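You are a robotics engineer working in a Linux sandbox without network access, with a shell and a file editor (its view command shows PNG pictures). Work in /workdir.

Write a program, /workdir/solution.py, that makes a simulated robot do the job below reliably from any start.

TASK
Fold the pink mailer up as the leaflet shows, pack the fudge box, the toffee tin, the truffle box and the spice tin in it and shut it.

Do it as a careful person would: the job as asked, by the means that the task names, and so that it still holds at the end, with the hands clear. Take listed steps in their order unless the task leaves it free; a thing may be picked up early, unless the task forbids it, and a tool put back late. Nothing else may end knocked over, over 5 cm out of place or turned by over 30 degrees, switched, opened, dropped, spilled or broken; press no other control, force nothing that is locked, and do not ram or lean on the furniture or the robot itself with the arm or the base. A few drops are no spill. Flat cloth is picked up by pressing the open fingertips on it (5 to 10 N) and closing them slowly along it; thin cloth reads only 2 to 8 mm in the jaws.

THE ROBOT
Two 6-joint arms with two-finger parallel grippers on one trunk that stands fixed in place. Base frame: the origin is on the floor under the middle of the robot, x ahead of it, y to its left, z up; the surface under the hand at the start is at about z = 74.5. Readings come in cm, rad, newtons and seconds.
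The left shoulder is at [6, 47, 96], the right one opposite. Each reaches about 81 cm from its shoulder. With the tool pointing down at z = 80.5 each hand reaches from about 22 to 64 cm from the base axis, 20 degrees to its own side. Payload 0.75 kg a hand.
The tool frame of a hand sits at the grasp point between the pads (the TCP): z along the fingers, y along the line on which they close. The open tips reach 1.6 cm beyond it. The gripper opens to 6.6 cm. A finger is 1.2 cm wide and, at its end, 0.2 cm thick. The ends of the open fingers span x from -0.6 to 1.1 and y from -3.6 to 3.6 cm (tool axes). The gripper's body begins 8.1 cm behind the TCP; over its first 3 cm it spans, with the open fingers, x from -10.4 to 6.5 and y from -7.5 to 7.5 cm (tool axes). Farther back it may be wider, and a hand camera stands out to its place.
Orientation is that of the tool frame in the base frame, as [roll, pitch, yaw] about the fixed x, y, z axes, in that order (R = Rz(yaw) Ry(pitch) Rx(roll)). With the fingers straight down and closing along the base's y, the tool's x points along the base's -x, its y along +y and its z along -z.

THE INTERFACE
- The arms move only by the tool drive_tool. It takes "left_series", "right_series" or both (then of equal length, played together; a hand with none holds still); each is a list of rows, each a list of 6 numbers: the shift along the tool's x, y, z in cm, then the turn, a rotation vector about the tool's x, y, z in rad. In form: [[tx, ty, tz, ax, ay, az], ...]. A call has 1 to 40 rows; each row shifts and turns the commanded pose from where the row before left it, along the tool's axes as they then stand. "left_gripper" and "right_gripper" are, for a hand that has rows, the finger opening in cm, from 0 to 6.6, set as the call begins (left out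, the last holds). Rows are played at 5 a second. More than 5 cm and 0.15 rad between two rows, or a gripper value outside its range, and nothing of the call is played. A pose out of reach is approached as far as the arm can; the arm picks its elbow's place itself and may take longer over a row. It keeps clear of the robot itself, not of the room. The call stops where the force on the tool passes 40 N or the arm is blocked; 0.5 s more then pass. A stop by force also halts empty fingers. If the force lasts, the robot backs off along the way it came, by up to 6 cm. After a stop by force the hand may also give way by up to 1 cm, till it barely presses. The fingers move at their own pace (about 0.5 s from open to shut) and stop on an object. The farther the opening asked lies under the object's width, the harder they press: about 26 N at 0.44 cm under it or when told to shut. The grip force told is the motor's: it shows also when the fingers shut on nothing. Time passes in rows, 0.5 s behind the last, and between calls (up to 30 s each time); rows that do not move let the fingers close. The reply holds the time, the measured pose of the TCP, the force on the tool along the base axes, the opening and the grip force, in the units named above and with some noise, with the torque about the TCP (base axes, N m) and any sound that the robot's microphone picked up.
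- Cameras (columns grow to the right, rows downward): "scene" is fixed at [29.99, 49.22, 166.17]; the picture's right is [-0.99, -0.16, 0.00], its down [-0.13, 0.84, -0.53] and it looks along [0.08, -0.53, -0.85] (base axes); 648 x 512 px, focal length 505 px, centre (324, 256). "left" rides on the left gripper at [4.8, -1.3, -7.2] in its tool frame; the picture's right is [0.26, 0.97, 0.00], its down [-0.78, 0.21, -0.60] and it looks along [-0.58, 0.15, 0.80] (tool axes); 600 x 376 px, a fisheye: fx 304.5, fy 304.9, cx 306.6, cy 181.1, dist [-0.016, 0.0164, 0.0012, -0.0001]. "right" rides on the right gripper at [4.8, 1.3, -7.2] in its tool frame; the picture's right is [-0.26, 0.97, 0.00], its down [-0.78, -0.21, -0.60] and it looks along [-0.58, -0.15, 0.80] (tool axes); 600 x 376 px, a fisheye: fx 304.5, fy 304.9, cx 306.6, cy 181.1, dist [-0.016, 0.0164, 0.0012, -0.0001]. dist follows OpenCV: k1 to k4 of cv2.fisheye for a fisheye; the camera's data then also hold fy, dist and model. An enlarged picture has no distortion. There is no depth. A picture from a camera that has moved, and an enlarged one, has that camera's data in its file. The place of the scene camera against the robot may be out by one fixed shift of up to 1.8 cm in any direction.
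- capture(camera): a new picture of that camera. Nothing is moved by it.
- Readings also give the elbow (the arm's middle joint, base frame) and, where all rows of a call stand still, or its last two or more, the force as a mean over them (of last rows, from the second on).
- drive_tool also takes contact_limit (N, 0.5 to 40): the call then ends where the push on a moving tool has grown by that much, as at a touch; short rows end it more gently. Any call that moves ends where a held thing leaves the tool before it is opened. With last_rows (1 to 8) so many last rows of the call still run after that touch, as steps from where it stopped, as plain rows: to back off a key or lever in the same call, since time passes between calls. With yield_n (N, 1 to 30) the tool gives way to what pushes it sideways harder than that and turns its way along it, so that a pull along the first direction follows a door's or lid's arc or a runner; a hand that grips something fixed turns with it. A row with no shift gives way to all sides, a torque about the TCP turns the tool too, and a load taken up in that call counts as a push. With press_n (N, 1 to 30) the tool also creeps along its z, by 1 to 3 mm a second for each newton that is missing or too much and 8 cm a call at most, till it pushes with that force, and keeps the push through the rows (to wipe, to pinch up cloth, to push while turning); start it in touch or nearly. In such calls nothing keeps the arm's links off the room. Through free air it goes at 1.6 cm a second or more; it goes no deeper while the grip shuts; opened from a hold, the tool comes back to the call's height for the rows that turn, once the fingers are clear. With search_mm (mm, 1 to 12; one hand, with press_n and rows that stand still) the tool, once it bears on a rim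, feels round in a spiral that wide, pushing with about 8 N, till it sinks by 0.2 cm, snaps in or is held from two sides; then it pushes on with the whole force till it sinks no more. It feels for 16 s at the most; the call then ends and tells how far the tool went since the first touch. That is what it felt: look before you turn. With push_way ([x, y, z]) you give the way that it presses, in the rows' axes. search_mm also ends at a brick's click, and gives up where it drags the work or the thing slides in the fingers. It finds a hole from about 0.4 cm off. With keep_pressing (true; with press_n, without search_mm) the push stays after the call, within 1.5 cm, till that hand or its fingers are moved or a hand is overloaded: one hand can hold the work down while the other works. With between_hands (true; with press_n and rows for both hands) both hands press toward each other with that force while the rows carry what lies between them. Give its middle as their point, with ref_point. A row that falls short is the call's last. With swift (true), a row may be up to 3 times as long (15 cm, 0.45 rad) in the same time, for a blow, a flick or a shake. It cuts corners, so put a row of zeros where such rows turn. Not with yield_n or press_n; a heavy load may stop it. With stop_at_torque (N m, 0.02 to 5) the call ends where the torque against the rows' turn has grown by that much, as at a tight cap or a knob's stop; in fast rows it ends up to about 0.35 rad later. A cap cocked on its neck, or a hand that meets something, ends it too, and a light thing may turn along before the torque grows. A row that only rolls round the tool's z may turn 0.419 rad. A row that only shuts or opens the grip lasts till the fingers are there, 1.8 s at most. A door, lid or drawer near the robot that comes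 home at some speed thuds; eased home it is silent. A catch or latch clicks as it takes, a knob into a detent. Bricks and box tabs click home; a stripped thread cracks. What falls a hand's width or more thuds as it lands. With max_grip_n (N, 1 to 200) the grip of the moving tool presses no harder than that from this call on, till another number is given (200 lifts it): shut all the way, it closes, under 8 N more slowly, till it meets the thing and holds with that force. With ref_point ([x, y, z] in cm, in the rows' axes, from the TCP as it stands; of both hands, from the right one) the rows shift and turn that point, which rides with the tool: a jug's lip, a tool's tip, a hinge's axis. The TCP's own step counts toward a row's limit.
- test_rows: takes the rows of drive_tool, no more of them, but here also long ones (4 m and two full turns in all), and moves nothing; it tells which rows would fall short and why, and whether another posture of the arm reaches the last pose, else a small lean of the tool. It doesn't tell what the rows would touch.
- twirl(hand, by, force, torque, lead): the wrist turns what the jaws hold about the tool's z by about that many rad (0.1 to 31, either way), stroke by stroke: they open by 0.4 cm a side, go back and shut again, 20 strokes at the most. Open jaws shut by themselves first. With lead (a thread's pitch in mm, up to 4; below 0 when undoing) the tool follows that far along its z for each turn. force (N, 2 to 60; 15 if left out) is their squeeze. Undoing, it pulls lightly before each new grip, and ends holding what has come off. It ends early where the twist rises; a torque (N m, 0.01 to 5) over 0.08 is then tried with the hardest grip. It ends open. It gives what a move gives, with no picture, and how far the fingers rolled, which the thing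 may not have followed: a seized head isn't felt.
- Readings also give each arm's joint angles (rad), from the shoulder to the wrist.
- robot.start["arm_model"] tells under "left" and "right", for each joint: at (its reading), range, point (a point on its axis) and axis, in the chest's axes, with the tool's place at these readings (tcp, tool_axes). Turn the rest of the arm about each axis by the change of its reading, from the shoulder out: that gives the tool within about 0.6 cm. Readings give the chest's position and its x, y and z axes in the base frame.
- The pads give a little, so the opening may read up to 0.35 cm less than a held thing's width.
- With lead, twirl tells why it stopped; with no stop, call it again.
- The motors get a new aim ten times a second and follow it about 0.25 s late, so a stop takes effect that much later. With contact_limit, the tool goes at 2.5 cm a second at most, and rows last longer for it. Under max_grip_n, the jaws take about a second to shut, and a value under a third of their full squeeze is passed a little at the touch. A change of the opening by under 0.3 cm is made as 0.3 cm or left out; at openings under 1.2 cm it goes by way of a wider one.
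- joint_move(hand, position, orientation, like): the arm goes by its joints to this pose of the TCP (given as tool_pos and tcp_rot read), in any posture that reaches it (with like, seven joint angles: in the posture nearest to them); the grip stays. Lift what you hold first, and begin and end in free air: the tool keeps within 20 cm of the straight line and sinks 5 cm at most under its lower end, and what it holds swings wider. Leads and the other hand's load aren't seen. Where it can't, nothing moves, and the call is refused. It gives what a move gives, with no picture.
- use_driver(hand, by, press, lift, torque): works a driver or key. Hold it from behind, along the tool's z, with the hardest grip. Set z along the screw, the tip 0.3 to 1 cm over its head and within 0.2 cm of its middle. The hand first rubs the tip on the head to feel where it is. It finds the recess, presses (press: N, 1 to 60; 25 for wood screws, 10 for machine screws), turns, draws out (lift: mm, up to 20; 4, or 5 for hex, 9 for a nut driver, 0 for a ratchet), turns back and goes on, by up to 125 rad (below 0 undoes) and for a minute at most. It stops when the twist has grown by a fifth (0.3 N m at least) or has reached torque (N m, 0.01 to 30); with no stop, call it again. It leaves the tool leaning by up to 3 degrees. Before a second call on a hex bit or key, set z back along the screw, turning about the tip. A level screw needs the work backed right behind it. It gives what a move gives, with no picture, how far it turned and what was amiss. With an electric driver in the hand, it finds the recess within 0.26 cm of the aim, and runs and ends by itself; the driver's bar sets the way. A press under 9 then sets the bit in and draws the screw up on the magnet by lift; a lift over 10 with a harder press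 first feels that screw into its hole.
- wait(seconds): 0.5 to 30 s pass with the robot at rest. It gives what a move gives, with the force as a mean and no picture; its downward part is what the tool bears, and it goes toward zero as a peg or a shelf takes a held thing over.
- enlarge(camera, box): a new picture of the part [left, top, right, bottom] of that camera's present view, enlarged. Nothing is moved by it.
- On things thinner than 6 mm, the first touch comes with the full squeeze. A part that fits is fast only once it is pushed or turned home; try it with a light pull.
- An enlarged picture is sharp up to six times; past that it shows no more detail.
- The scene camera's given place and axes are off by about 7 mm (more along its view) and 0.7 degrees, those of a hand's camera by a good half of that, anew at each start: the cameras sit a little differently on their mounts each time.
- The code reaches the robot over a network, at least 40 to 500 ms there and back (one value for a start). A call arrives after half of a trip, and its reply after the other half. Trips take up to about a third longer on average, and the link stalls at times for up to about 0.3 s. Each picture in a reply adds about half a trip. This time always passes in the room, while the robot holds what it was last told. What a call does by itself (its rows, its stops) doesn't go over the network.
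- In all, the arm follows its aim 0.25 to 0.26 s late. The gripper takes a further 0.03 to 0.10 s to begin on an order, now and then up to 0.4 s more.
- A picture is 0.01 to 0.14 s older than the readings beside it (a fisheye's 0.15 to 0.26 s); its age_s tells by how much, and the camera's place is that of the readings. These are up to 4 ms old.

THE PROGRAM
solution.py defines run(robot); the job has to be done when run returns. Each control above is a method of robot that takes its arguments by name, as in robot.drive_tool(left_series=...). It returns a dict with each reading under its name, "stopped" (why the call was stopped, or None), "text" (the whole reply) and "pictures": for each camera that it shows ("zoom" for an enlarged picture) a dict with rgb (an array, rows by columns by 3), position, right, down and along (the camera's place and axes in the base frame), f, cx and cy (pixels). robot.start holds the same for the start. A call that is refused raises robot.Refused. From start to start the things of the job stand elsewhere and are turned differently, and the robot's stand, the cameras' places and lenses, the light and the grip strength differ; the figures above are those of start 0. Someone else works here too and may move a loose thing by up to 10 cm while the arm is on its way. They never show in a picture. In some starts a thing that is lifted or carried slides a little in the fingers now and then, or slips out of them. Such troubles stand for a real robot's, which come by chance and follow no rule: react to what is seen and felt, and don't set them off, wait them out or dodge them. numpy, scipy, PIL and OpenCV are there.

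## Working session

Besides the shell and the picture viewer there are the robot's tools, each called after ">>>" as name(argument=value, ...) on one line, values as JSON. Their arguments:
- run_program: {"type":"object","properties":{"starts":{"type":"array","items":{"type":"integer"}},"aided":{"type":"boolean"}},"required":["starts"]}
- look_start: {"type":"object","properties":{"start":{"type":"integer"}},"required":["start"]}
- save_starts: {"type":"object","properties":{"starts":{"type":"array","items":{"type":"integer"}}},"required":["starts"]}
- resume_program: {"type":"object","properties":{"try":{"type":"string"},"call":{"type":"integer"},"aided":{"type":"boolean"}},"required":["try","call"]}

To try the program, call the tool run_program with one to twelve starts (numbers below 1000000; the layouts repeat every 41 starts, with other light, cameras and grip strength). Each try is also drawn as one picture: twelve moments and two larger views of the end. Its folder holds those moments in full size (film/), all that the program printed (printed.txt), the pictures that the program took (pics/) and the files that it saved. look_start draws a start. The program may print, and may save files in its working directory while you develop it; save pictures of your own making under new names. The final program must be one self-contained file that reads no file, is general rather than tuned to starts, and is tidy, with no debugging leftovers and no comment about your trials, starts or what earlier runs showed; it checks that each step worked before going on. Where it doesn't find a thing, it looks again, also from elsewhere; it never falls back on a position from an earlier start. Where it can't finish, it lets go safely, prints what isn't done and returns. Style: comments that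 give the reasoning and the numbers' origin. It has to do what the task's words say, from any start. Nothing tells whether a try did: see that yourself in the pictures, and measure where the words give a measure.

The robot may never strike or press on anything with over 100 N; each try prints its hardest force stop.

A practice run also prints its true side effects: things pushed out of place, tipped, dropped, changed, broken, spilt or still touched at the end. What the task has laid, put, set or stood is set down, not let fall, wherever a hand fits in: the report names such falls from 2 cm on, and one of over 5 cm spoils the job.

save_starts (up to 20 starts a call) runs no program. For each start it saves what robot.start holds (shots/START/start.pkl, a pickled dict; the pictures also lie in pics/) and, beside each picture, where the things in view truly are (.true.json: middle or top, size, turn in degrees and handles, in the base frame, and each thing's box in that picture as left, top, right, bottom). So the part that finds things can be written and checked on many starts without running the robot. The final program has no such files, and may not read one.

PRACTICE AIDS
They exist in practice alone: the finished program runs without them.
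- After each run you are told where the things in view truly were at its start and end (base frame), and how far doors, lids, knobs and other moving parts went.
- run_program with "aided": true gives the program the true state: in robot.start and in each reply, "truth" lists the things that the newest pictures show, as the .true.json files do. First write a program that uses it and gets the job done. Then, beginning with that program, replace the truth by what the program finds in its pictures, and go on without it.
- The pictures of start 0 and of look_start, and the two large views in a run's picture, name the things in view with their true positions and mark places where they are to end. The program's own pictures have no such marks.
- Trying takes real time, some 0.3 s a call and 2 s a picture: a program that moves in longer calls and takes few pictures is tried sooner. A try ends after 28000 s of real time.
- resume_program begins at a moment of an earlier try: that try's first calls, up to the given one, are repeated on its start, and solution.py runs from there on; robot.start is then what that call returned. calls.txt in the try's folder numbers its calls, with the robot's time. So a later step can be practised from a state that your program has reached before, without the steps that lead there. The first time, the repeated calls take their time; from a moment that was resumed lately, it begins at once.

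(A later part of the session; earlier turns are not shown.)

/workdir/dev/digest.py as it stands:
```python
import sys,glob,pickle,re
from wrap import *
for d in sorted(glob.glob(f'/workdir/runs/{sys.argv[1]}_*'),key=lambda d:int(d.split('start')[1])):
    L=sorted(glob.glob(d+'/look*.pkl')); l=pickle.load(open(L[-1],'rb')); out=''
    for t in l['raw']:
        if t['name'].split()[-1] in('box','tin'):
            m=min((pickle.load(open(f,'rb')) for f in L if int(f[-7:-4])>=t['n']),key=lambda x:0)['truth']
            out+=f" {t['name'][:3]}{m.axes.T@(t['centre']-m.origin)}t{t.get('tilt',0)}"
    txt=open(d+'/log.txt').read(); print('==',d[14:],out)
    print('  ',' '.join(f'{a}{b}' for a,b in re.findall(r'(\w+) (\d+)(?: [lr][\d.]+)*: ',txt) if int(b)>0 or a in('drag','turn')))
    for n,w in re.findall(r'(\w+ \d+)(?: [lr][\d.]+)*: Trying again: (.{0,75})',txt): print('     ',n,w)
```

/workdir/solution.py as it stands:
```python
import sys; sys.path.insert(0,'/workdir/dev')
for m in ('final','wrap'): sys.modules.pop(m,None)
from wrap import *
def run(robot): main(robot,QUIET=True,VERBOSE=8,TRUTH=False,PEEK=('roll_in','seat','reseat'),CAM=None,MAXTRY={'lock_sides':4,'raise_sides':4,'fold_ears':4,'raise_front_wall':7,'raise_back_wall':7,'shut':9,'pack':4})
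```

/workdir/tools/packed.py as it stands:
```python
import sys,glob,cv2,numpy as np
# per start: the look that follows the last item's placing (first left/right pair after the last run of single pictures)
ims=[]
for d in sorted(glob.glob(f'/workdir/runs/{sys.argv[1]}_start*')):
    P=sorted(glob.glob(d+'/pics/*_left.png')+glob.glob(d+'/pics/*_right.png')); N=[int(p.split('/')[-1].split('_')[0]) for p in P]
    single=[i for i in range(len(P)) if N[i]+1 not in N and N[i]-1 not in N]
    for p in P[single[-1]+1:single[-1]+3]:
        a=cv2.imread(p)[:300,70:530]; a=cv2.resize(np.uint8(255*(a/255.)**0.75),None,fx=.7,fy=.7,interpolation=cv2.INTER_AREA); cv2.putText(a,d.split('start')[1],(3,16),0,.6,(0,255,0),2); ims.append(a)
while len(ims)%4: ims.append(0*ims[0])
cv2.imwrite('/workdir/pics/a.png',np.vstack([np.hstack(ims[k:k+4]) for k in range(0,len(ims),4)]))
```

>>> run_program(starts=[29,22,19,17,20,27,28,6,16,26], aided=true)

```text
start 29: the program ran to its end; ended at 1066 s after 381 calls; force stops 1, the hardest at 47 N; side effects: none; picture: runs/151_start29/film.png
truly, at the start (base frame, cm): pink mailer middle [23.9, -5.6, 74.6], turned -87.0 degrees; fudge box middle [48.0, 32.6, 76.3], turned 73.0 degrees; pink mailer inside top [24.3, -5.6, 74.8], turned -87.0 degrees; toffee tin middle [39.6, 35.8, 76.3], turned 62.0 degrees; truffle box middle [35.2, -43.9, 76.3], turned -95.0 degrees; spice tin middle [44.1, -45.3, 76.3], turned -106.0 degrees; pink mailer left back ear middle [31.7, 6.3, 74.6], turned to 0.0 degrees (shut 90.0, open 0.0); pink mailer left lid wing middle [40.3, 5.6, 74.6], turned to 0.0 degrees (shut 90.0, open 0.0); pink mailer left outer wall middle [23.2, 6.6, 74.6], turned to -0.0 degrees (shut 90.0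, open 0.0); pink mailer left wall top middle [23.0, 9.8, 74.6], turned to 0.0 degrees (shut 90.0, open 0.0); pink mailer right back ear middle [33.0, -16.6, 74.6], turned to 0.0 degrees (shut 90.0, open 0.0); pink mailer left inner wall middle [22.9, 13.0, 74.6], turned to 0.0 degrees (shut 90.0, open 0.0); pink mailer right lid wing middle [41.5, -15.0, 74.6], turned to 0.0 degrees (shut 90.0, open 0.0); pink mailer right inner wall middle [25.0, -24.3, 74.6], turned to 0.0 degrees (shut 90.0, open 0.0); pink mailer back wall middle [32.5, -5.1, 74.6], turned to -0.0 degrees (shut 90.0, open 0.0); pink mailer right wall top middle [24.8, -21.1, 74.6], turned to 0.0 degrees (shut 90.0, open 0.0)
truly, at the end (base frame, cm): pink mailer middle [35.4, 0.5, 74.6], turned -81.0 degrees; pink mailer left wall top middle [33.9, 9.4, 80.5], turned to 89.3 degrees (shut 90.0, open 0.0); pink mailer left front ear middle [30.8, 8.9, 77.4], turned to 89.5 degrees (shut 90.0, open 0.0); pink mailer front wall middle [29.8, -0.4, 77.5], turned to 89.3 degrees (shut 90.0, open 0.0); pink mailer tuck flap middle [30.1, -0.4, 77.4], turned to 88.2 degrees (shut 90.0, open 0.0); pink mailer right wall top middle [36.9, -8.4, 80.4], turned to 90.8 degrees (shut 90.0, open 0.0); pink mailer lid middle [35.4, 0.5, 80.2], turned to 91.3 degrees (shut 90.0, open 0.0); pink mailer left lid wing middle [34.1, 8.6, 78.1], turned to 88.9 degrees (shut 90.0, open 0.0); pink mailer left inner wall middle [34.0, 9.0, 77.6], turned to 90.0 degrees (shut 90.0, open 0.0); pink mailer left outer wall middle [33.9, 9.7, 77.6], turned to 89.5 degrees (shut 90.0, open 0.0); pink mailer right lid wing middle [36.8, -7.6, 78.1], turned to 88.9 degrees (shut 90.0, open 0.0); pink mailer right inner wall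 middle [36.8, -8.0, 77.6], turned to 88.5 degrees (shut 90.0, open 0.0); pink mailer right outer wall middle [36.9, -8.7, 77.6], turned to 89.5 degrees (shut 90.0, open 0.0); pink mailer back wall middle [40.9, 1.4, 77.6], turned to 91.1 degrees (shut 90.0, open 0.0); mailer leaflet middle [69.3, -8.0, 87.8], turned -83.0 degrees; first sweets board middle [43.8, 34.2, 74.9], turned 69.0 degrees
truly, parts that move: pink mailer left back ear turns from 90 (shut) to 0 (open) degrees: 0 at the start, -4.6 to 89.7 on the way, 89.5 at the end; pink mailer left lid wing turns from 90 (shut) to 0 (open) degrees: 0 at the start, -19.9 to 107.5 on the way, 88.9 at the end; pink mailer left outer wall turns from 90 (shut) to 0 (open) degrees: -0 at the start, -0 to 90.2 on the way, 89.5 at the end; pink mailer left wall top turns from 90 (shut) to 0 (open) degrees: 0 at the start, -0.4 to 93.2 on the way, 89.3 at the end; pink mailer right back ear turns from 90 (shut) to 0 (open) degrees: 0 at the start, -1.6 to 90 on the way, 89.5 at the end; pink mailer left inner wall turns from 90 (shut) to 0 (open) degrees: 0 at the start, -0.4 to 109.8 on the way, 90 at the end; pink mailer right lid wing turns from 90 (shut) to 0 (open) degrees: 0 at the start, -0.1 to 111.6 on the way, 88.9 at the end; pink mailer right inner wall turns from 90 (shut) to 0 (open) degrees: 0 at the start, -0.2 to 109.3 on the way, 88.5 at the end
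press_lid 4:  381 t1064 [35.4,0.5,369] front=89 lid=91 | 0.65  VIS flap=128/88 LW=81/89
 END 381 1064.5
 cpu 135

start 22: the program ran to its end; ended at 1023 s after 383 calls; force stops 0; side effects: none; picture: runs/151_start22/film.png
truly, at the start (base frame, cm): pink mailer middle [33.3, 6.0, 74.6], turned -85.0 degrees; fudge box middle [54.3, 42.4, 76.3], turned 93.0 degrees; pink mailer inside top [33.7, 6.0, 74.8], turned -85.0 degrees; toffee tin middle [45.3, 42.6, 76.3], turned 82.0 degrees; truffle box middle [45.7, -29.5, 76.3], turned -122.0 degrees; spice tin middle [53.0, -34.7, 76.3], turned -133.0 degrees; pink mailer right outer wall middle [34.4, -6.2, 74.6], turned to -0.0 degrees (shut 90.0, open 0.0); pink mailer left inner wall middle [31.6, 24.6, 74.6], turned to 0.0 degrees (shut 90.0, open 0.0); pink mailer right wall top middle [34.7, -9.4, 74.6], turned to 0.0 degrees (shut 90.0, open 0.0); pink mailer left wall top middle [31.8, 21.4, 74.6], turned to 0.0 degrees (shut 90.0, open 0.0); pink mailer left outer wall middle [32.1, 18.2, 74.6], turned to -0.0 degrees (shut 90.0, open 0.0); pink mailer right inner wall middle [35.0, -12.6, 74.6], turned to 0.0 degrees (shut 90.0, open 0.0); pink mailer left back ear middle [40.6, 18.2, 74.6], turned to 0.0 degrees (shut 90.0, open 0.0); pink mailer right back ear middle [42.7, -4.7, 74.6], turned to 0.0 degrees (shut 90.0, open 0.0); pink mailer right front ear middle [25.9, -6.2, 74.6], turned to -0.0 degrees (shut 90.0, open 0.0); pink mailer left front ear middle [23.8, 16.7, 74.6], turned to -0.0 degrees (shut 90.0, open 0.0)
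truly, at the end (base frame, cm): pink mailer middle [36.5, 1.9, 74.6], turned -89.0 degrees; pink mailer left wall top middle [36.3, 10.9, 80.5], turned to 89.7 degrees (shut 90.0, open 0.0); pink mailer lid middle [36.5, 1.9, 80.2], turned to 91.3 degrees (shut 90.0, open 0.0); pink mailer left lid wing middle [36.4, 10.1, 78.1], turned to 88.9 degrees (shut 90.0, open 0.0); pink mailer left inner wall middle [36.3, 10.5, 77.6], turned to 89.6 degrees (shut 90.0, open 0.0); pink mailer left outer wall middle [36.3, 11.3, 77.6], turned to 89.5 degrees (shut 90.0, open 0.0); pink mailer right wall top middle [36.6, -7.1, 80.5], turned to 89.7 degrees (shut 90.0, open 0.0); pink mailer front wall middle [30.8, 1.8, 77.5], turned to 89.3 degrees (shut 90.0, open 0.0); pink mailer tuck flap middle [31.1, 1.8, 77.4], turned to 88.2 degrees (shut 90.0, open 0.0); pink mailer back wall middle [42.1, 2.0, 77.6], turned to 91.1 degrees (shut 90.0, open 0.0); pink mailer right lid wing middle [36.7, -6.3, 78.1], turned to 88.9 degrees (shut 90.0, open 0.0); pink mailer right outer wall middle [36.6, -7.5, 77.6], turned to 89.5 degrees (shut 90.0, open 0.0); pink mailer right front ear middle [33.4, -7.2, 77.4], turned to 89.5 degrees (shut 90.0, open 0.0); pink mailer right inner wall middle [36.6, -6.7, 77.6], turned to 89.6 degrees (shut 90.0, open 0.0); second sweets board middle [49.3, -32.1, 74.9], turned -126.0 degrees; first sweets board middle [49.8, 42.5, 74.9], turned 89.0 degrees
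truly, parts that move: pink mailer right outer wall turns from 90 (shut) to 0 (open) degrees: -0 at the start, -0 to 90.3 on the way, 89.5 at the end; pink mailer left inner wall turns from 90 (shut) to 0 (open) degrees: 0 at the start, -0.4 to 102.1 on the way, 89.6 at the end; pink mailer right wall top turns from 90 (shut) to 0 (open) degrees: 0 at the start, -0.7 to 98.9 on the way, 89.7 at the end; pink mailer left wall top turns from 90 (shut) to 0 (open) degrees: 0 at the start, -0.4 to 97.6 on the way, 89.7 at the end; pink mailer left outer wall turns from 90 (shut) to 0 (open) degrees: -0 at the start, -3.5 to 90.3 on the way, 89.5 at the end; pink mailer right inner wall turns from 90 (shut) to 0 (open) degrees: 0 at the start, -0.7 to 109.5 on the way, 89.6 at the end; pink mailer left back ear turns from 90 (shut) to 0 (open) degrees: 0 at the start, 0 to 89.8 on the way, 89.5 at the end; pink mailer right back ear turns from 90 (shut) to 0 (open) degrees: 0 at the start, 0 to 89.8 on the way, 89.5 at the end
press_lid 5:  383 t1022 [36.5,1.9,1] lid=91 RW=89 | 0.57 [-0.5  0.3  0.8] VIS RW=73/89
 END 383 1021.9
 cpu 156

start 19: the program ran to its end; ended at 286 s after 133 calls; force stops 1, the hardest at 55 N; side effects: none; picture: runs/151_start19/film.png
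truly, at the start (base frame, cm): pink mailer middle [23.0, 6.0, 74.6], turned -94.0 degrees; fudge box middle [41.4, 44.6, 76.3], turned -100.0 degrees; pink mailer inside top [23.4, 6.0, 74.8], turned -94.0 degrees; toffee tin middle [50.2, 42.4, 76.3], turned -111.0 degrees; truffle box middle [44.3, -33.9, 76.3], turned 29.0 degrees; spice tin middle [40.4, -25.8, 76.3], turned 18.0 degrees; pink mailer right back ear middle [30.6, -6.0, 74.6], turned to 0.0 degrees (shut 90.0, open 0.0); pink mailer right lid wing middle [39.2, -5.5, 74.6], turned to 0.0 degrees (shut 90.0, open 0.0); pink mailer right outer wall middle [22.1, -6.2, 74.6], turned to -0.0 degrees (shut 90.0, open 0.0); pink mailer right wall top middle [21.9, -9.4, 74.6], turned to 0.0 degrees (shut 90.0, open 0.0); pink mailer lid middle [39.9, 4.8, 74.6], turned to -0.0 degrees (shut 90.0, open 0.0); pink mailer right inner wall middle [21.7, -12.6, 74.6], turned to 0.0 degrees (shut 90.0, open 0.0); pink mailer back wall middle [31.5, 5.4, 74.6], turned to -0.0 degrees (shut 90.0, open 0.0); first sweets board middle [45.8, 43.5, 74.9], turned -104.0 degrees; pink mailer tuck flap middle [47.9, 4.3, 74.6], turned to -0.0 degrees (shut 90.0, open 0.0); pink mailer left lid wing middle [40.7, 15.1, 74.6], turned to 0.0 degrees (shut 90.0, open 0.0)
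truly, at the end (base frame, cm): pink mailer middle [17.5, 10.0, 74.7], turned -68.0 degrees; fudge box middle [41.4, 44.6, 76.3], turned -100.0 degrees; pink mailer inside top [17.8, 10.1, 74.8], turned -68.0 degrees; toffee tin middle [50.2, 42.4, 76.3], turned -111.0 degrees; spice tin middle [40.4, -25.8, 76.3], turned 18.0 degrees; pink mailer right lid wing middle [32.2, 4.9, 84.3], turned to -17.5 degrees (shut 90.0, open 0.0); pink mailer right inner wall middle [24.4, -7.3, 74.7], turned to 0.0 degrees (shut 90.0, open 0.0); pink mailer right back ear middle [28.4, 2.0, 77.0], turned to -3.1 degrees (shut 90.0, open 0.0); pink mailer left lid wing middle [24.0, 23.7, 84.6], turned to 1.4 degrees (shut 90.0, open 0.0); pink mailer right wall top middle [23.3, -4.4, 74.7], turned to 0.0 degrees (shut 90.0, open 0.0); pink mailer right outer wall middle [22.1, -1.4, 74.7], turned to 0.1 degrees (shut 90.0, open 0.0); pink mailer tuck flap middle [31.5, 15.6, 91.5], turned to -0.1 degrees (shut 90.0, open 0.0); pink mailer lid middle [27.9, 14.2, 84.5], turned to 1.0 degrees (shut 90.0, open 0.0); pink mailer left back ear middle [19.8, 23.3, 77.0], turned to -1.4 degrees (shut 90.0, open 0.0); pink mailer right front ear middle [14.0, -3.8, 74.7], turned to 0.5 degrees (shut 90.0, open 0.0); pink mailer back wall middle [24.1, 12.6, 77.2], turned to 60.1 degrees (shut 90.0, open 0.0)
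truly, parts that move: pink mailer right back ear turns from 90 (shut) to 0 (open) degrees: 0 at the start, -18.5 to 53 on the way, -3.1 at the end; pink mailer right lid wing turns from 90 (shut) to 0 (open) degrees: 0 at the start, -39.6 to 0.1 on the way, -17.5 at the end; pink mailer right outer wall turns from 90 (shut) to 0 (open) degrees: -0 at the start, -0 to 0.2 on the way, 0.1 at the end; pink mailer right wall top turns from 90 (shut) to 0 (open) degrees: 0 at the start, 0 to 0 on the way, 0 at the end; pink mailer lid turns from 90 (shut) to 0 (open) degrees: -0 at the start, -0 to 1.9 on the way, 1 at the end; pink mailer right inner wall turns from 90 (shut) to 0 (open) degrees: 0 at the start, 0 to 0 on the way, 0 at the end; pink mailer back wall turns from 90 (shut) to 0 (open) degrees: -0 at the start, -0 to 74.7 on the way, 60.1 at the end; pink mailer tuck flap turns from 90 (shut) to 0 (open) degrees: -0 at the start, -0.4 to -0 on the way, -0.1 at the end
 129 t280 [17.5,10.0,22]  | 0.80  
 GAVE UP the mailer does not slide to its working place
 cpu 61

start 17: the program ran to its end; ended at 950 s after 388 calls; force stops 0; side effects: none; picture: runs/151_start17/film.png
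truly, at the start (base frame, cm): pink mailer middle [29.1, 5.5, 74.6], turned -90.0 degrees; fudge box middle [45.1, 36.4, 76.3], turned 102.0 degrees; pink mailer inside top [29.5, 5.5, 74.8], turned -90.0 degrees; toffee tin middle [36.2, 35.2, 76.3], turned 91.0 degrees; truffle box middle [38.6, -27.6, 76.3], turned 168.0 degrees; spice tin middle [36.1, -36.3, 76.3], turned 157.0 degrees; pink mailer right back ear middle [37.5, -5.9, 74.6], turned to 0.0 degrees (shut 90.0, open 0.0); pink mailer right inner wall middle [29.1, -13.1, 74.6], turned to 0.0 degrees (shut 90.0, open 0.0); pink mailer right wall top middle [29.1, -9.9, 74.6], turned to 0.0 degrees (shut 90.0, open 0.0); pink mailer right lid wing middle [46.2, -4.8, 74.6], turned to 0.0 degrees (shut 90.0, open 0.0); pink mailer right outer wall middle [29.1, -6.7, 74.6], turned to -0.0 degrees (shut 90.0, open 0.0); pink mailer left outer wall middle [29.1, 17.8, 74.6], turned to -0.0 degrees (shut 90.0, open 0.0); second sweets board middle [37.4, -32.0, 74.9], turned 164.0 degrees; pink mailer left back ear middle [37.5, 17.0, 74.6], turned to 0.0 degrees (shut 90.0, open 0.0); pink mailer left wall top middle [29.1, 21.0, 74.6], turned to 0.0 degrees (shut 90.0, open 0.0); pink mailer back wall middle [37.7, 5.6, 74.6], turned to -0.0 degrees (shut 90.0, open 0.0)
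truly, at the end (base frame, cm): pink mailer middle [35.6, 0.6, 74.6], turned -87.0 degrees; pink mailer left wall top middle [35.1, 9.6, 80.5], turned to 90.3 degrees (shut 90.0, open 0.0); pink mailer right wall top middle [36.2, -8.4, 80.4], turned to 90.7 degrees (shut 90.0, open 0.0); pink mailer left lid wing middle [35.2, 8.8, 78.1], turned to 88.9 degrees (shut 90.0, open 0.0); pink mailer lid middle [35.7, 0.6, 80.2], turned to 91.5 degrees (shut 90.0, open 0.0); pink mailer left inner wall middle [35.1, 9.2, 77.6], turned to 89.0 degrees (shut 90.0, open 0.0); pink mailer left outer wall middle [35.1, 9.9, 77.6], turned to 89.5 degrees (shut 90.0, open 0.0); pink mailer right lid wing middle [36.2, -7.6, 78.1], turned to 88.9 degrees (shut 90.0, open 0.0); pink mailer back wall middle [41.2, 0.9, 77.6], turned to 91.0 degrees (shut 90.0, open 0.0); pink mailer right inner wall middle [36.1, -8.0, 77.6], turned to 88.6 degrees (shut 90.0, open 0.0); pink mailer right outer wall middle [36.2, -8.8, 77.6], turned to 89.5 degrees (shut 90.0, open 0.0); pink mailer front wall middle [30.0, 0.2, 77.5], turned to 89.5 degrees (shut 90.0, open 0.0); pink mailer tuck flap middle [30.3, 0.3, 77.4], turned to 88.1 degrees (shut 90.0, open 0.0); first sweets board middle [40.7, 35.8, 74.9], turned 98.0 degrees; second sweets board middle [37.4, -32.0, 74.9], turned 164.0 degrees; mailer leaflet middle [74.5, -1.8, 87.8], turned -91.0 degrees
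truly, parts that move: pink mailer right back ear turns from 90 (shut) to 0 (open) degrees: 0 at the start, 0 to 90 on the way, 89.5 at the end; pink mailer right inner wall turns from 90 (shut) to 0 (open) degrees: 0 at the start, -0.5 to 101.2 on the way, 88.6 at the end; pink mailer right wall top turns from 90 (shut) to 0 (open) degrees: 0 at the start, -0.5 to 99.2 on the way, 90.7 at the end; pink mailer right lid wing turns from 90 (shut) to 0 (open) degrees: 0 at the start, 0 to 111.2 on the way, 88.9 at the end; pink mailer right outer wall turns from 90 (shut) to 0 (open) degrees: -0 at the start, -0 to 90.4 on the way, 89.5 at the end; pink mailer left outer wall turns from 90 (shut) to 0 (open) degrees: -0 at the start, -3.2 to 90.3 on the way, 89.5 at the end; pink mailer left back ear turns from 90 (shut) to 0 (open) degrees: 0 at the start, 0 to 89.8 on the way, 89.5 at the end; pink mailer left wall top turns from 90 (shut) to 0 (open) degrees: 0 at the start, -0.8 to 93.9 on the way, 90.3 at the end
 388 t950 [35.6,0.6,3] lid=92 flap=88 | 0.63 ±flap9 [ 0.1 -0.5  0.3] VIS flap=145/88
 END 388 949.9
 cpu 139

start 20: the program ran to its end; ended at 1025 s after 370 calls; force stops 0; side effects: none; picture: runs/151_start20/film.png
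truly, at the start (base frame, cm): pink mailer middle [30.1, -4.9, 74.6], turned -96.0 degrees; fudge box middle [35.8, 43.0, 76.3], turned 150.0 degrees; pink mailer inside top [30.5, -4.9, 74.8], turned -96.0 degrees; toffee tin middle [30.8, 35.5, 76.3], turned 139.0 degrees; truffle box middle [51.9, -38.0, 76.3], turned 111.0 degrees; spice tin middle [43.3, -40.6, 76.3], turned 100.0 degrees; pink mailer left wall top middle [31.6, 10.5, 74.6], turned to 0.0 degrees (shut 90.0, open 0.0); pink mailer left outer wall middle [31.3, 7.3, 74.6], turned to -0.0 degrees (shut 90.0, open 0.0); pink mailer left inner wall middle [31.9, 13.7, 74.6], turned to 0.0 degrees (shut 90.0, open 0.0); pink mailer left back ear middle [39.6, 5.7, 74.6], turned to 0.0 degrees (shut 90.0, open 0.0); pink mailer left front ear middle [22.8, 7.3, 74.6], turned to -0.0 degrees (shut 90.0, open 0.0); pink mailer left lid wing middle [48.1, 3.7, 74.6], turned to 0.0 degrees (shut 90.0, open 0.0); pink mailer back wall middle [38.6, -5.7, 74.6], turned to -0.0 degrees (shut 90.0, open 0.0); pink mailer right back ear middle [37.4, -17.1, 74.6], turned to 0.0 degrees (shut 90.0, open 0.0); pink mailer front wall middle [21.6, -4.1, 74.6], turned to 0.0 degrees (shut 90.0, open 0.0); pink mailer right outer wall middle [28.9, -17.1, 74.6], turned to -0.0 degrees (shut 90.0, open 0.0)
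truly, at the end (base frame, cm): pink mailer right wall top middle [36.0, -9.4, 80.5], turned to 90.3 degrees (shut 90.0, open 0.0); pink mailer lid middle [35.7, -0.4, 80.2], turned to 91.2 degrees (shut 90.0, open 0.0); pink mailer right lid wing middle [36.0, -8.6, 78.1], turned to 88.9 degrees (shut 90.0, open 0.0); pink mailer left wall top middle [35.4, 8.7, 80.5], turned to 90.1 degrees (shut 90.0, open 0.0); pink mailer right inner wall middle [36.0, -9.0, 77.6], turned to 89.0 degrees (shut 90.0, open 0.0); pink mailer right outer wall middle [36.0, -9.7, 77.6], turned to 89.5 degrees (shut 90.0, open 0.0); pink mailer left lid wing middle [35.5, 7.9, 78.1], turned to 88.9 degrees (shut 90.0, open 0.0); pink mailer back wall middle [41.3, -0.2, 77.6], turned to 91.2 degrees (shut 90.0, open 0.0); pink mailer left inner wall middle [35.4, 8.3, 77.6], turned to 89.2 degrees (shut 90.0, open 0.0); pink mailer left outer wall middle [35.4, 9.0, 77.6], turned to 89.5 degrees (shut 90.0, open 0.0); pink mailer tuck flap middle [30.3, -0.5, 77.4], turned to 88.4 degrees (shut 90.0, open 0.0); pink mailer front wall middle [30.0, -0.5, 77.5], turned to 89.1 degrees (shut 90.0, open 0.0); mailer leaflet middle [72.9, -4.0, 87.8], turned -103.0 degrees; second sweets board middle [47.6, -39.3, 74.9], turned 107.0 degrees; first sweets board middle [33.3, 39.3, 74.9], turned 146.0 degrees
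truly, parts that move: pink mailer left wall top turns from 90 (shut) to 0 (open) degrees: 0 at the start, -0.8 to 92.6 on the way, 90.1 at the end; pink mailer left outer wall turns from 90 (shut) to 0 (open) degrees: -0 at the start, -0 to 90.3 on the way, 89.5 at the end; pink mailer left inner wall turns from 90 (shut) to 0 (open) degrees: 0 at the start, -0.9 to 109.9 on the way, 89.2 at the end; pink mailer left back ear turns from 90 (shut) to 0 (open) degrees: 0 at the start, 0 to 89.8 on the way, 89.5 at the end; pink mailer left front ear turns from 90 (shut) to 0 (open) degrees: -0 at the start, -0 to 91.9 on the way, 89.5 at the end; pink mailer left lid wing turns from 90 (shut) to 0 (open) degrees: 0 at the start, 0 to 113.9 on the way, 88.9 at the end; pink mailer back wall turns from 90 (shut) to 0 (open) degrees: -0 at the start, -0 to 91.3 on the way, 91.2 at the end; pink mailer right back ear turns from 90 (shut) to 0 (open) degrees: 0 at the start, 0 to 90 on the way, 89.5 at the end
 370 t1024 [35.7,-0.4,2] lid=91 flap=88 RW=89 | 0.62 ±flap9  VIS flap=151/88
 END 370 1024.0
 cpu 158

start 27: the program ran to its end; ended at 947 s after 373 calls; force stops 0; side effects: none; picture: runs/151_start27/film.png
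truly, at the start (base frame, cm): pink mailer middle [30.6, -6.4, 74.6], turned -94.0 degrees; fudge box middle [39.2, 42.5, 76.3], turned -153.0 degrees; pink mailer inside top [31.0, -6.4, 74.8], turned -94.0 degrees; toffee tin middle [42.7, 34.2, 76.3], turned -164.0 degrees; truffle box middle [30.3, -38.5, 76.3], turned -76.0 degrees; spice tin middle [39.1, -36.9, 76.3], turned -87.0 degrees; pink mailer left inner wall middle [31.9, 12.3, 74.6], turned to 0.0 degrees (shut 90.0, open 0.0); pink mailer left wall top middle [31.7, 9.1, 74.6], turned to 0.0 degrees (shut 90.0, open 0.0); pink mailer left outer wall middle [31.4, 5.9, 74.6], turned to -0.0 degrees (shut 90.0, open 0.0); pink mailer right outer wall middle [29.8, -18.6, 74.6], turned to -0.0 degrees (shut 90.0, open 0.0); pink mailer right back ear middle [38.2, -18.4, 74.6], turned to 0.0 degrees (shut 90.0, open 0.0); pink mailer right wall top middle [29.6, -21.8, 74.6], turned to 0.0 degrees (shut 90.0, open 0.0); pink mailer back wall middle [39.2, -6.9, 74.6], turned to -0.0 degrees (shut 90.0, open 0.0); pink mailer left back ear middle [39.8, 4.5, 74.6], turned to 0.0 degrees (shut 90.0, open 0.0); pink mailer left front ear middle [23.0, 5.7, 74.6], turned to -0.0 degrees (shut 90.0, open 0.0); pink mailer right inner wall middle [29.3, -25.0, 74.6], turned to 0.0 degrees (shut 90.0, open 0.0)
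truly, at the end (base frame, cm): pink mailer middle [35.2, 0.3, 74.6], turned -87.0 degrees; pink mailer left wall top middle [34.7, 9.3, 80.4], turned to 91.5 degrees (shut 90.0, open 0.0); pink mailer right wall top middle [35.7, -8.7, 80.5], turned to 90.4 degrees (shut 90.0, open 0.0); pink mailer front wall middle [29.6, 0.0, 77.5], turned to 89.3 degrees (shut 90.0, open 0.0); pink mailer tuck flap middle [29.9, 0.0, 77.4], turned to 88.2 degrees (shut 90.0, open 0.0); pink mailer left lid wing middle [34.8, 8.6, 78.1], turned to 88.9 degrees (shut 90.0, open 0.0); pink mailer left inner wall middle [34.8, 9.0, 77.6], turned to 87.8 degrees (shut 90.0, open 0.0); pink mailer lid middle [35.3, 0.3, 80.2], turned to 91.3 degrees (shut 90.0, open 0.0); pink mailer left outer wall middle [34.7, 9.7, 77.6], turned to 89.5 degrees (shut 90.0, open 0.0); pink mailer right lid wing middle [35.7, -7.9, 78.1], turned to 88.9 degrees (shut 90.0, open 0.0); pink mailer right inner wall middle [35.7, -8.3, 77.6], turned to 88.9 degrees (shut 90.0, open 0.0); pink mailer right outer wall middle [35.8, -9.0, 77.6], turned to 89.5 degrees (shut 90.0, open 0.0); pink mailer back wall middle [40.8, 0.6, 77.6], turned to 91.1 degrees (shut 90.0, open 0.0); second sweets board middle [34.7, -37.7, 74.9], turned -80.0 degrees; first sweets board middle [41.0, 38.3, 74.9], turned -157.0 degrees; mailer leaflet middle [72.4, -5.6, 87.8], turned -91.0 degrees
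truly, parts that move: pink mailer left inner wall turns from 90 (shut) to 0 (open) degrees: 0 at the start, -0.6 to 105 on the way, 87.8 at the end; pink mailer left wall top turns from 90 (shut) to 0 (open) degrees: 0 at the start, -0.7 to 93 on the way, 91.5 at the end; pink mailer left outer wall turns from 90 (shut) to 0 (open) degrees: -0 at the start, -0 to 90.3 on the way, 89.5 at the end; pink mailer right outer wall turns from 90 (shut) to 0 (open) degrees: -0 at the start, -5.8 to 90.4 on the way, 89.5 at the end; pink mailer right back ear turns from 90 (shut) to 0 (open) degrees: 0 at the start, 0 to 90 on the way, 89.5 at the end; pink mailer right wall top turns from 90 (shut) to 0 (open) degrees: 0 at the start, -0.5 to 99.2 on the way, 90.4 at the end; pink mailer back wall turns from 90 (shut) to 0 (open) degrees: -0 at the start, -0 to 91.3 on the way, 91.1 at the end; pink mailer left back ear turns from 90 (shut) to 0 (open) degrees: 0 at the start, 0 to 89.8 on the way, 89.5 at the end
 373 t947 [35.2,0.3,363] front=89 | 0.63  
 END 373 947.0
 cpu 139

start 28: the program ran to its end; ended at 1051 s after 388 calls; force stops 0; side effects: none; picture: runs/151_start28/film.png
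truly, at the start (base frame, cm): pink mailer middle [34.5, -15.6, 74.6], turned -86.0 degrees; fudge box middle [39.5, 31.6, 76.3], turned -151.0 degrees; pink mailer inside top [34.9, -15.6, 74.8], turned -86.0 degrees; toffee tin middle [43.2, 23.4, 76.3], turned -162.0 degrees; truffle box middle [54.3, -45.8, 76.3], turned 169.0 degrees; spice tin middle [52.0, -54.5, 76.3], turned 158.0 degrees; pink mailer right inner wall middle [35.7, -34.3, 74.6], turned to 0.0 degrees (shut 90.0, open 0.0); pink mailer right wall top middle [35.5, -31.1, 74.6], turned to 0.0 degrees (shut 90.0, open 0.0); pink mailer right outer wall middle [35.3, -27.9, 74.6], turned to -0.0 degrees (shut 90.0, open 0.0); pink mailer right back ear middle [43.6, -26.6, 74.6], turned to 0.0 degrees (shut 90.0, open 0.0); second sweets board middle [53.1, -50.1, 74.9], turned 165.0 degrees; pink mailer right lid wing middle [52.2, -24.9, 74.6], turned to 0.0 degrees (shut 90.0, open 0.0); pink mailer right front ear middle [26.8, -27.6, 74.6], turned to -0.0 degrees (shut 90.0, open 0.0); pink mailer left wall top middle [33.6, -0.2, 74.6], turned to 0.0 degrees (shut 90.0, open 0.0); pink mailer left inner wall middle [33.4, 3.0, 74.6], turned to 0.0 degrees (shut 90.0, open 0.0); pink mailer left front ear middle [25.4, -4.7, 74.6], turned to -0.0 degrees (shut 90.0, open 0.0)
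truly, at the end (base frame, cm): pink mailer middle [36.3, 0.6, 74.6], turned -83.0 degrees; pink mailer left wall top middle [35.1, 9.6, 80.4], turned to 90.9 degrees (shut 90.0, open 0.0); pink mailer left front ear middle [32.0, 9.2, 77.4], turned to 89.5 degrees (shut 90.0, open 0.0); pink mailer front wall middle [30.7, -0.1, 77.5], turned to 89.5 degrees (shut 90.0, open 0.0); pink mailer right wall top middle [37.4, -8.3, 80.4], turned to 90.7 degrees (shut 90.0, open 0.0); pink mailer tuck flap middle [31.0, 0.0, 77.4], turned to 88.0 degrees (shut 90.0, open 0.0); pink mailer lid middle [36.4, 0.6, 80.2], turned to 91.5 degrees (shut 90.0, open 0.0); pink mailer left lid wing middle [35.3, 8.8, 78.1], turned to 88.9 degrees (shut 90.0, open 0.0); pink mailer left inner wall middle [35.2, 9.2, 77.6], turned to 88.4 degrees (shut 90.0, open 0.0); pink mailer left outer wall middle [35.1, 9.9, 77.6], turned to 89.5 degrees (shut 90.0, open 0.0); pink mailer right lid wing middle [37.4, -7.5, 78.1], turned to 88.9 degrees (shut 90.0, open 0.0); pink mailer right inner wall middle [37.4, -7.9, 77.6], turned to 88.6 degrees (shut 90.0, open 0.0); pink mailer right outer wall middle [37.5, -8.6, 77.6], turned to 89.5 degrees (shut 90.0, open 0.0); pink mailer back wall middle [41.8, 1.4, 77.6], turned to 90.9 degrees (shut 90.0, open 0.0); first sweets board middle [41.4, 27.5, 74.9], turned -155.0 degrees; mailer leaflet middle [76.2, -10.2, 87.8], turned -89.0 degrees
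truly, parts that move: pink mailer right inner wall turns from 90 (shut) to 0 (open) degrees: 0 at the start, 0 to 100.8 on the way, 88.6 at the end; pink mailer right wall top turns from 90 (shut) to 0 (open) degrees: 0 at the start, -0.3 to 99.3 on the way, 90.7 at the end; pink mailer right outer wall turns from 90 (shut) to 0 (open) degrees: -0 at the start, -6.9 to 90.4 on the way, 89.5 at the end; pink mailer right back ear turns from 90 (shut) to 0 (open) degrees: 0 at the start, 0 to 90 on the way, 89.5 at the end; pink mailer right lid wing turns from 90 (shut) to 0 (open) degrees: 0 at the start, 0 to 105.6 on the way, 88.9 at the end; pink mailer right front ear turns from 90 (shut) to 0 (open) degrees: -0 at the start, -0 to 90 on the way, 89.5 at the end; pink mailer left wall top turns from 90 (shut) to 0 (open) degrees: 0 at the start, -0.3 to 96.9 on the way, 90.9 at the end; pink mailer left inner wall turns from 90 (shut) to 0 (open) degrees: 0 at the start, -0.1 to 102.6 on the way, 88.4 at the end
press_lid 4:  388 t1050 [36.3,0.6,367] front=90 lid=92 flap=88 RW=89 | 0.56  VIS flap=83/88
 END 388 1049.6
 cpu 133

start 6: the program ran to its end; ended at 990 s after 374 calls; force stops 1, the hardest at 40 N; side effects: none; picture: runs/151_start6/film.png
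truly, at the start (base frame, cm): pink mailer middle [34.4, -4.7, 74.6], turned -98.0 degrees; fudge box middle [45.0, 29.7, 76.3], turned -71.0 degrees; pink mailer inside top [34.8, -4.8, 74.8], turned -98.0 degrees; toffee tin middle [53.7, 32.0, 76.3], turned -82.0 degrees; truffle box middle [54.5, -45.3, 76.3], turned 40.0 degrees; spice tin middle [49.2, -38.0, 76.3], turned 29.0 degrees; pink mailer right back ear middle [41.0, -17.3, 74.6], turned to 0.0 degrees (shut 90.0, open 0.0); pink mailer right inner wall middle [31.7, -23.2, 74.6], turned to 0.0 degrees (shut 90.0, open 0.0); pink mailer right wall top middle [32.1, -20.1, 74.6], turned to 0.0 degrees (shut 90.0, open 0.0); pink mailer right lid wing middle [49.7, -17.4, 74.6], turned to 0.0 degrees (shut 90.0, open 0.0); pink mailer right outer wall middle [32.6, -16.8, 74.6], turned to -0.0 degrees (shut 90.0, open 0.0); pink mailer left wall top middle [36.6, 10.6, 74.6], turned to 0.0 degrees (shut 90.0, open 0.0); pink mailer left outer wall middle [36.1, 7.4, 74.6], turned to -0.0 degrees (shut 90.0, open 0.0); pink mailer left inner wall middle [37.1, 13.7, 74.6], turned to 0.0 degrees (shut 90.0, open 0.0); pink mailer left front ear middle [27.7, 7.8, 74.6], turned to -0.0 degrees (shut 90.0, open 0.0); pink mailer left back ear middle [44.4, 5.4, 74.6], turned to 0.0 degrees (shut 90.0, open 0.0)
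truly, at the end (base frame, cm): pink mailer right wall top middle [36.6, -9.2, 80.5], turned to 87.9 degrees (shut 90.0, open 0.0); pink mailer right front ear middle [33.5, -9.9, 77.4], turned to 89.5 degrees (shut 90.0, open 0.0); pink mailer right lid wing middle [36.5, -8.4, 78.1], turned to 88.9 degrees (shut 90.0, open 0.0); pink mailer right outer wall middle [36.7, -9.5, 77.6], turned to 89.5 degrees (shut 90.0, open 0.0); pink mailer right inner wall middle [36.5, -8.8, 77.6], turned to 91.3 degrees (shut 90.0, open 0.0); pink mailer left wall top middle [32.5, 8.4, 80.4], turned to 90.7 degrees (shut 90.0, open 0.0); pink mailer front wall middle [29.0, -1.7, 77.5], turned to 89.4 degrees (shut 90.0, open 0.0); pink mailer tuck flap middle [29.3, -1.6, 77.4], turned to 88.2 degrees (shut 90.0, open 0.0); pink mailer back wall middle [40.0, 0.9, 77.6], turned to 91.0 degrees (shut 90.0, open 0.0); pink mailer lid middle [34.6, -0.4, 80.2], turned to 91.4 degrees (shut 90.0, open 0.0); pink mailer left lid wing middle [32.7, 7.7, 78.1], turned to 88.9 degrees (shut 90.0, open 0.0); pink mailer left inner wall middle [32.6, 8.0, 77.6], turned to 88.6 degrees (shut 90.0, open 0.0); pink mailer left outer wall middle [32.4, 8.7, 77.6], turned to 89.5 degrees (shut 90.0, open 0.0); first sweets board middle [49.4, 30.8, 74.9], turned -75.0 degrees; mailer leaflet middle [79.6, -1.7, 87.8], turned -95.0 degrees; second sweets board middle [51.8, -41.6, 74.9], turned 36.0 degrees
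truly, parts that move: pink mailer right back ear turns from 90 (shut) to 0 (open) degrees: 0 at the start, 0 to 90 on the way, 89.5 at the end; pink mailer right inner wall turns from 90 (shut) to 0 (open) degrees: 0 at the start, 0 to 109.6 on the way, 91.3 at the end; pink mailer right wall top turns from 90 (shut) to 0 (open) degrees: 0 at the start, -0.3 to 98.6 on the way, 87.9 at the end; pink mailer right lid wing turns from 90 (shut) to 0 (open) degrees: 0 at the start, -1.4 to 119.2 on the way, 88.9 at the end; pink mailer right outer wall turns from 90 (shut) to 0 (open) degrees: -0 at the start, -2.5 to 90.4 on the way, 89.5 at the end; pink mailer left wall top turns from 90 (shut) to 0 (open) degrees: 0 at the start, -0.7 to 93.6 on the way, 90.7 at the end; pink mailer left outer wall turns from 90 (shut) to 0 (open) degrees: -0 at the start, -0 to 90.3 on the way, 89.5 at the end; pink mailer left inner wall turns from 90 (shut) to 0 (open) degrees: 0 at the start, -0.7 to 103.1 on the way, 88.6 at the end
 374 t989 [34.6,-0.4,373] lid=91 | 0.64 [-0.6  0.1  0.5] VIS RW=75/89
 END 374 989.2
 cpu 128

start 16: the program ran to its end; ended at 1216 s after 405 calls; force stops 0; side effects: none; picture: runs/151_start16/film.png
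truly, at the start (base frame, cm): pink mailer middle [31.5, 1.5, 74.6], turned -91.0 degrees; fudge box middle [49.9, 43.3, 76.3], turned 174.0 degrees; pink mailer inside top [31.9, 1.5, 74.8], turned -91.0 degrees; toffee tin middle [48.4, 34.5, 76.3], turned 163.0 degrees; truffle box middle [52.1, -31.4, 76.3], turned 24.0 degrees; spice tin middle [49.0, -22.9, 76.3], turned 13.0 degrees; pink mailer right outer wall middle [31.3, -10.7, 74.6], turned to -0.0 degrees (shut 90.0, open 0.0); pink mailer right back ear middle [39.8, -10.0, 74.6], turned to 0.0 degrees (shut 90.0, open 0.0); pink mailer right wall top middle [31.3, -13.9, 74.6], turned to 0.0 degrees (shut 90.0, open 0.0); pink mailer right inner wall middle [31.3, -17.1, 74.6], turned to 0.0 degrees (shut 90.0, open 0.0); pink mailer back wall middle [40.0, 1.5, 74.6], turned to -0.0 degrees (shut 90.0, open 0.0); pink mailer right front ear middle [22.9, -9.9, 74.6], turned to -0.0 degrees (shut 90.0, open 0.0); pink mailer right lid wing middle [48.4, -8.9, 74.6], turned to 0.0 degrees (shut 90.0, open 0.0); pink mailer front wall middle [22.9, 1.6, 74.6], turned to 0.0 degrees (shut 90.0, open 0.0); pink mailer lid middle [48.4, 1.4, 74.6], turned to -0.0 degrees (shut 90.0, open 0.0); pink mailer left inner wall middle [31.6, 20.2, 74.6], turned to 0.0 degrees (shut 90.0, open 0.0)
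truly, at the end (base frame, cm): pink mailer middle [35.3, 0.0, 74.6], turned -84.0 degrees; pink mailer left wall top middle [34.3, 9.0, 80.4], turned to 91.5 degrees (shut 90.0, open 0.0); pink mailer right wall top middle [36.2, -9.0, 80.4], turned to 90.8 degrees (shut 90.0, open 0.0); pink mailer left lid wing middle [34.5, 8.2, 78.1], turned to 88.9 degrees (shut 90.0, open 0.0); pink mailer lid middle [35.3, 0.0, 80.2], turned to 91.4 degrees (shut 90.0, open 0.0); pink mailer left inner wall middle [34.4, 8.6, 77.6], turned to 87.8 degrees (shut 90.0, open 0.0); pink mailer left outer wall middle [34.3, 9.3, 77.6], turned to 89.5 degrees (shut 90.0, open 0.0); pink mailer back wall middle [40.8, 0.6, 77.6], turned to 91.0 degrees (shut 90.0, open 0.0); pink mailer right lid wing middle [36.1, -8.2, 78.1], turned to 88.9 degrees (shut 90.0, open 0.0); pink mailer right front ear middle [33.0, -9.3, 77.4], turned to 89.5 degrees (shut 90.0, open 0.0); pink mailer right inner wall middle [36.1, -8.6, 77.6], turned to 88.5 degrees (shut 90.0, open 0.0); pink mailer right outer wall middle [36.2, -9.3, 77.6], turned to 89.5 degrees (shut 90.0, open 0.0); pink mailer front wall middle [29.6, -0.6, 77.5], turned to 89.4 degrees (shut 90.0, open 0.0); pink mailer tuck flap middle [29.9, -0.5, 77.4], turned to 88.1 degrees (shut 90.0, open 0.0); mailer leaflet middle [72.6, -3.3, 87.8], turned -87.0 degrees; second sweets board middle [50.5, -27.1, 74.9], turned 20.0 degrees
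truly, parts that move: pink mailer right outer wall turns from 90 (shut) to 0 (open) degrees: -0 at the start, -0 to 90.4 on the way, 89.5 at the end; pink mailer right back ear turns from 90 (shut) to 0 (open) degrees: 0 at the start, 0 to 90.1 on the way, 89.5 at the end; pink mailer right wall top turns from 90 (shut) to 0 (open) degrees: 0 at the start, -0.1 to 99.2 on the way, 90.8 at the end; pink mailer right inner wall turns from 90 (shut) to 0 (open) degrees: 0 at the start, 0 to 109.3 on the way, 88.5 at the end; pink mailer back wall turns from 90 (shut) to 0 (open) degrees: -0 at the start, -0 to 91.3 on the way, 91 at the end; pink mailer right front ear turns from 90 (shut) to 0 (open) degrees: -0 at the start, -0 to 90 on the way, 89.5 at the end; pink mailer right lid wing turns from 90 (shut) to 0 (open) degrees: 0 at the start, 0 to 111.4 on the way, 88.9 at the end; pink mailer front wall turns from 90 (shut) to 0 (open) degrees: 0 at the start, 0 to 89.9 on the way, 89.4 at the end
press_lid 4:  405 t1214 [35.3,0.0,6] lid=91 LW=89 | 0.63  
 END 405 1214.3
 cpu 153

start 26: the program ran to its end; ended at 1040 s after 429 calls; force stops 3, the hardest at 52 N; side effects: none; picture: runs/151_start26/film.png
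truly, at the start (base frame, cm): pink mailer middle [22.6, 2.3, 74.6], turned -84.0 degrees; fudge box middle [40.1, 35.4, 76.3], turned -158.0 degrees; pink mailer inside top [23.0, 2.3, 74.8], turned -84.0 degrees; toffee tin middle [42.9, 26.8, 76.3], turned -169.0 degrees; truffle box middle [39.6, -31.2, 76.3], turned -116.0 degrees; spice tin middle [47.4, -35.7, 76.3], turned -127.0 degrees; pink mailer left back ear middle [29.7, 14.6, 74.6], turned to 0.0 degrees (shut 90.0, open 0.0); pink mailer left lid wing middle [38.4, 14.4, 74.6], turned to 0.0 degrees (shut 90.0, open 0.0); pink mailer back wall middle [31.1, 3.2, 74.6], turned to -0.0 degrees (shut 90.0, open 0.0); pink mailer lid middle [39.5, 4.1, 74.6], turned to -0.0 degrees (shut 90.0, open 0.0); pink mailer left outer wall middle [21.3, 14.5, 74.6], turned to -0.0 degrees (shut 90.0, open 0.0); pink mailer left wall top middle [20.9, 17.7, 74.6], turned to 0.0 degrees (shut 90.0, open 0.0); pink mailer left inner wall middle [20.6, 20.8, 74.6], turned to 0.0 degrees (shut 90.0, open 0.0); pink mailer tuck flap middle [47.4, 5.0, 74.6], turned to -0.0 degrees (shut 90.0, open 0.0); first sweets board middle [41.5, 31.1, 74.9], turned -162.0 degrees; pink mailer right back ear middle [32.2, -8.2, 74.6], turned to 0.0 degrees (shut 90.0, open 0.0)
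truly, at the end (base frame, cm): pink mailer middle [37.2, 0.7, 74.6], turned -88.0 degrees; pink mailer left front ear middle [33.7, 9.6, 77.5], turned to 89.5 degrees (shut 90.0, open 0.0); pink mailer left wall top middle [36.9, 9.7, 80.5], turned to 85.5 degrees (shut 90.0, open 0.0); pink mailer left outer wall middle [36.9, 10.1, 77.6], turned to 89.5 degrees (shut 90.0, open 0.0); pink mailer left inner wall middle [36.9, 9.3, 77.7], turned to 93.7 degrees (shut 90.0, open 0.0); pink mailer right wall top middle [37.5, -8.3, 80.4], turned to 90.7 degrees (shut 90.0, open 0.0); pink mailer front wall middle [31.5, 0.5, 77.5], turned to 89.2 degrees (shut 90.0, open 0.0); pink mailer tuck flap middle [31.8, 0.5, 77.4], turned to 88.3 degrees (shut 90.0, open 0.0); pink mailer lid middle [37.2, 0.7, 80.2], turned to 91.2 degrees (shut 90.0, open 0.0); pink mailer right lid wing middle [37.5, -7.5, 78.1], turned to 88.9 degrees (shut 90.0, open 0.0); pink mailer right inner wall middle [37.5, -7.9, 77.6], turned to 88.5 degrees (shut 90.0, open 0.0); pink mailer right outer wall middle [37.5, -8.6, 77.6], turned to 89.5 degrees (shut 90.0, open 0.0); pink mailer back wall middle [42.8, 0.9, 77.6], turned to 91.2 degrees (shut 90.0, open 0.0); first sweets board middle [42.4, 31.5, 74.9], turned -158.0 degrees; mailer leaflet middle [66.5, -1.9, 87.8], turned -90.0 degrees; second sweets board middle [43.5, -33.4, 74.9], turned -120.0 degrees
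truly, parts that move: pink mailer left back ear turns from 90 (shut) to 0 (open) degrees: 0 at the start, 0 to 94 on the way, 89.5 at the end; pink mailer left lid wing turns from 90 (shut) to 0 (open) degrees: 0 at the start, 0 to 104.3 on the way, 88.9 at the end; pink mailer back wall turns from 90 (shut) to 0 (open) degrees: -0 at the start, -0.1 to 91.3 on the way, 91.2 at the end; pink mailer lid turns from 90 (shut) to 0 (open) degrees: -0 at the start, -4.1 to 91.2 on the way, 91.2 at the end; pink mailer left outer wall turns from 90 (shut) to 0 (open) degrees: -0 at the start, -7.5 to 90.7 on the way, 89.5 at the end; pink mailer left wall top turns from 90 (shut) to 0 (open) degrees: 0 at the start, -0.6 to 89.4 on the way, 85.5 at the end; pink mailer left inner wall turns from 90 (shut) to 0 (open) degrees: 0 at the start, -0.4 to 109 on the way, 93.7 at the end; pink mailer tuck flap turns from 90 (shut) to 0 (open) degrees: -0 at the start, -1.4 to 117.6 on the way, 88.3 at the end
 429 t1039 [37.2,0.7,362] flap=88 | 0.59  
 END 429 1039.4
 cpu 141
```

```bash
cd /workdir; cp final.py solution.py; tools/py dev/digest.py 151 | cut -c1-220 | head -120; tools/py tools/packed.py 151
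```

```text
== 151_start6  fud[-0.1  5.6  1.3]t0 tof[ 3.2 -0.1  1.3]t0 tru[ 0.5 -5.4  1.3]t0 spi[-1.8 -0.2  1.3]t0
   tilt1 drag0 tilt1 turn0 turn0 turn0 fold_flap1 lead_wings_in2 tuck_flap3 press_lid4
      tilt 1 stopped in row 2 (right hand): the force on the tool passed its limit at 40
== 151_start16  fud[0.3 5.5 1.3]t0 tof[ 2.8 -0.2  1.3]t0 tru[ 0.4 -5.5  1.3]t0 spi[-1.8 -0.3  1.3]t0
   pry1 tilt2 drag0 tilt1 turn0 turn0 turn0 pack_item1 fold_flap1 lead_wings_in2 tuck_flap3 press_lid4
      pack_item 0 the spice tin is not in the hand
== 151_start17  fud[1.4 5.5 1.3]t0 tof[3.1 0.  1.3]t0 tru[ 0.3 -5.7  1.3]t0 spi[-1.9 -0.5  1.3]t0
   pry1 tilt2 drag0 tilt1 turn0 turn0 turn0 fold_flap1 lead_wings_in2 tuck_flap3 press_lid4
== 151_start19  fud[35.1 23.1  1.8]t0 tof[42.5 17.8  1.8]t0 tru[  8.4 -50.7   1.8]t0 spi[  7.8 -41.8   1.8]t0
   pry1 tilt2 row27 drag0 row1 row4 drag1 row4 drag2 drag3 row7 drag4
      tilt 2 stopped in row 26 (right hand): the force on the tool passed its limit at 5
      drag 0 an arm fell short
      drag 1 an arm fell short
      drag 2 an arm fell short
      drag 3 stopped in row 6 (left hand): the arm was blocked (arm near the robot's bod
      drag 4 stopped in row 7 (left hand): the arm was blocked (arm near the robot's bod
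== 151_start20  fud[0.5 5.7 1.3]t0 tof[3.1 0.1 1.3]t0 tru[ 0.4 -5.7  1.3]t0 spi[-1.5 -0.1  1.3]t0
   tilt1 drag0 tilt1 turn0 turn0 turn0 fold_flap1 lead_wings_in2 tuck_flap3 press_lid4
== 151_start22  fud[0.5 5.7 1.3]t0 tof[ 3.2 -0.1  1.3]t0 tru[ 0.7 -5.4  1.3]t0 spi[-1.4 -0.1  1.3]t0
   tilt1 drag0 tilt1 turn0 turn0 turn0 fold_flap1 lead_wings_in2 tuck_flap3 press_lid4 press_lid5
== 151_start26  fud[0.1 5.9 1.3]t0 tof[ 3.1 -0.1  1.3]t0 tru[-0.3 -5.7  1.3]t0 spi[-1.9 -0.2  1.3]t0
   pry1 tilt2 drag0 drag1 tilt1 turn0 turn0 reseat1 reseat2 turn0 fold_flap1 lead_wings_in2 tuck_flap3 press_lid4
      drag 0 stopped in row 8 (left hand): the force on the tool passed its limit at 44 
      turn 0 stopped in row 2 (right hand): the force on the tool passed its limit at 52
      reseat 1 stopped in row 5 (right hand): the force on the tool passed its limit at 52
== 151_start27  fud[-0.1  5.5  1.3]t0 tof[ 3.2 -0.1  1.3]t0 tru[ 0.8 -5.6  1.3]t0 spi[-1.6 -0.2  1.3]t0
   tilt1 drag0 tilt1 turn0 turn0 turn0 fold_flap1 lead_wings_in2 tuck_flap3 press_lid4
== 151_start28  fud[0.3 5.5 1.3]t0 tof[ 3.1 -0.1  1.3]t0 tru[ 0.3 -5.6  1.3]t0 spi[-2.  -0.3  1.3]t0
   tilt1 drag0 tilt1 turn0 turn0 turn0 pack_item1 fold_flap1 lead_wings_in2 tuck_flap3 press_lid4
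      pack_item 0 the truffle box is not where it was
== 151_start29  fud[-0.4  5.4  1.3]t0 tof[ 2.9 -0.3  1.3]t0 tru[ 0.6 -5.9  1.3]t0 spi[-2.  -0.3  1.3]t0
   tilt1 drag0 tilt1 turn0 turn0 turn0 pack_item1 fold_flap1 lead_wings_in2 tuck_flap3 press_lid4
      tilt 1 stopped in row 22 (left hand): the force on the tool passed its limit at 47
      pack_item 0 the truffle box is not where it was
```

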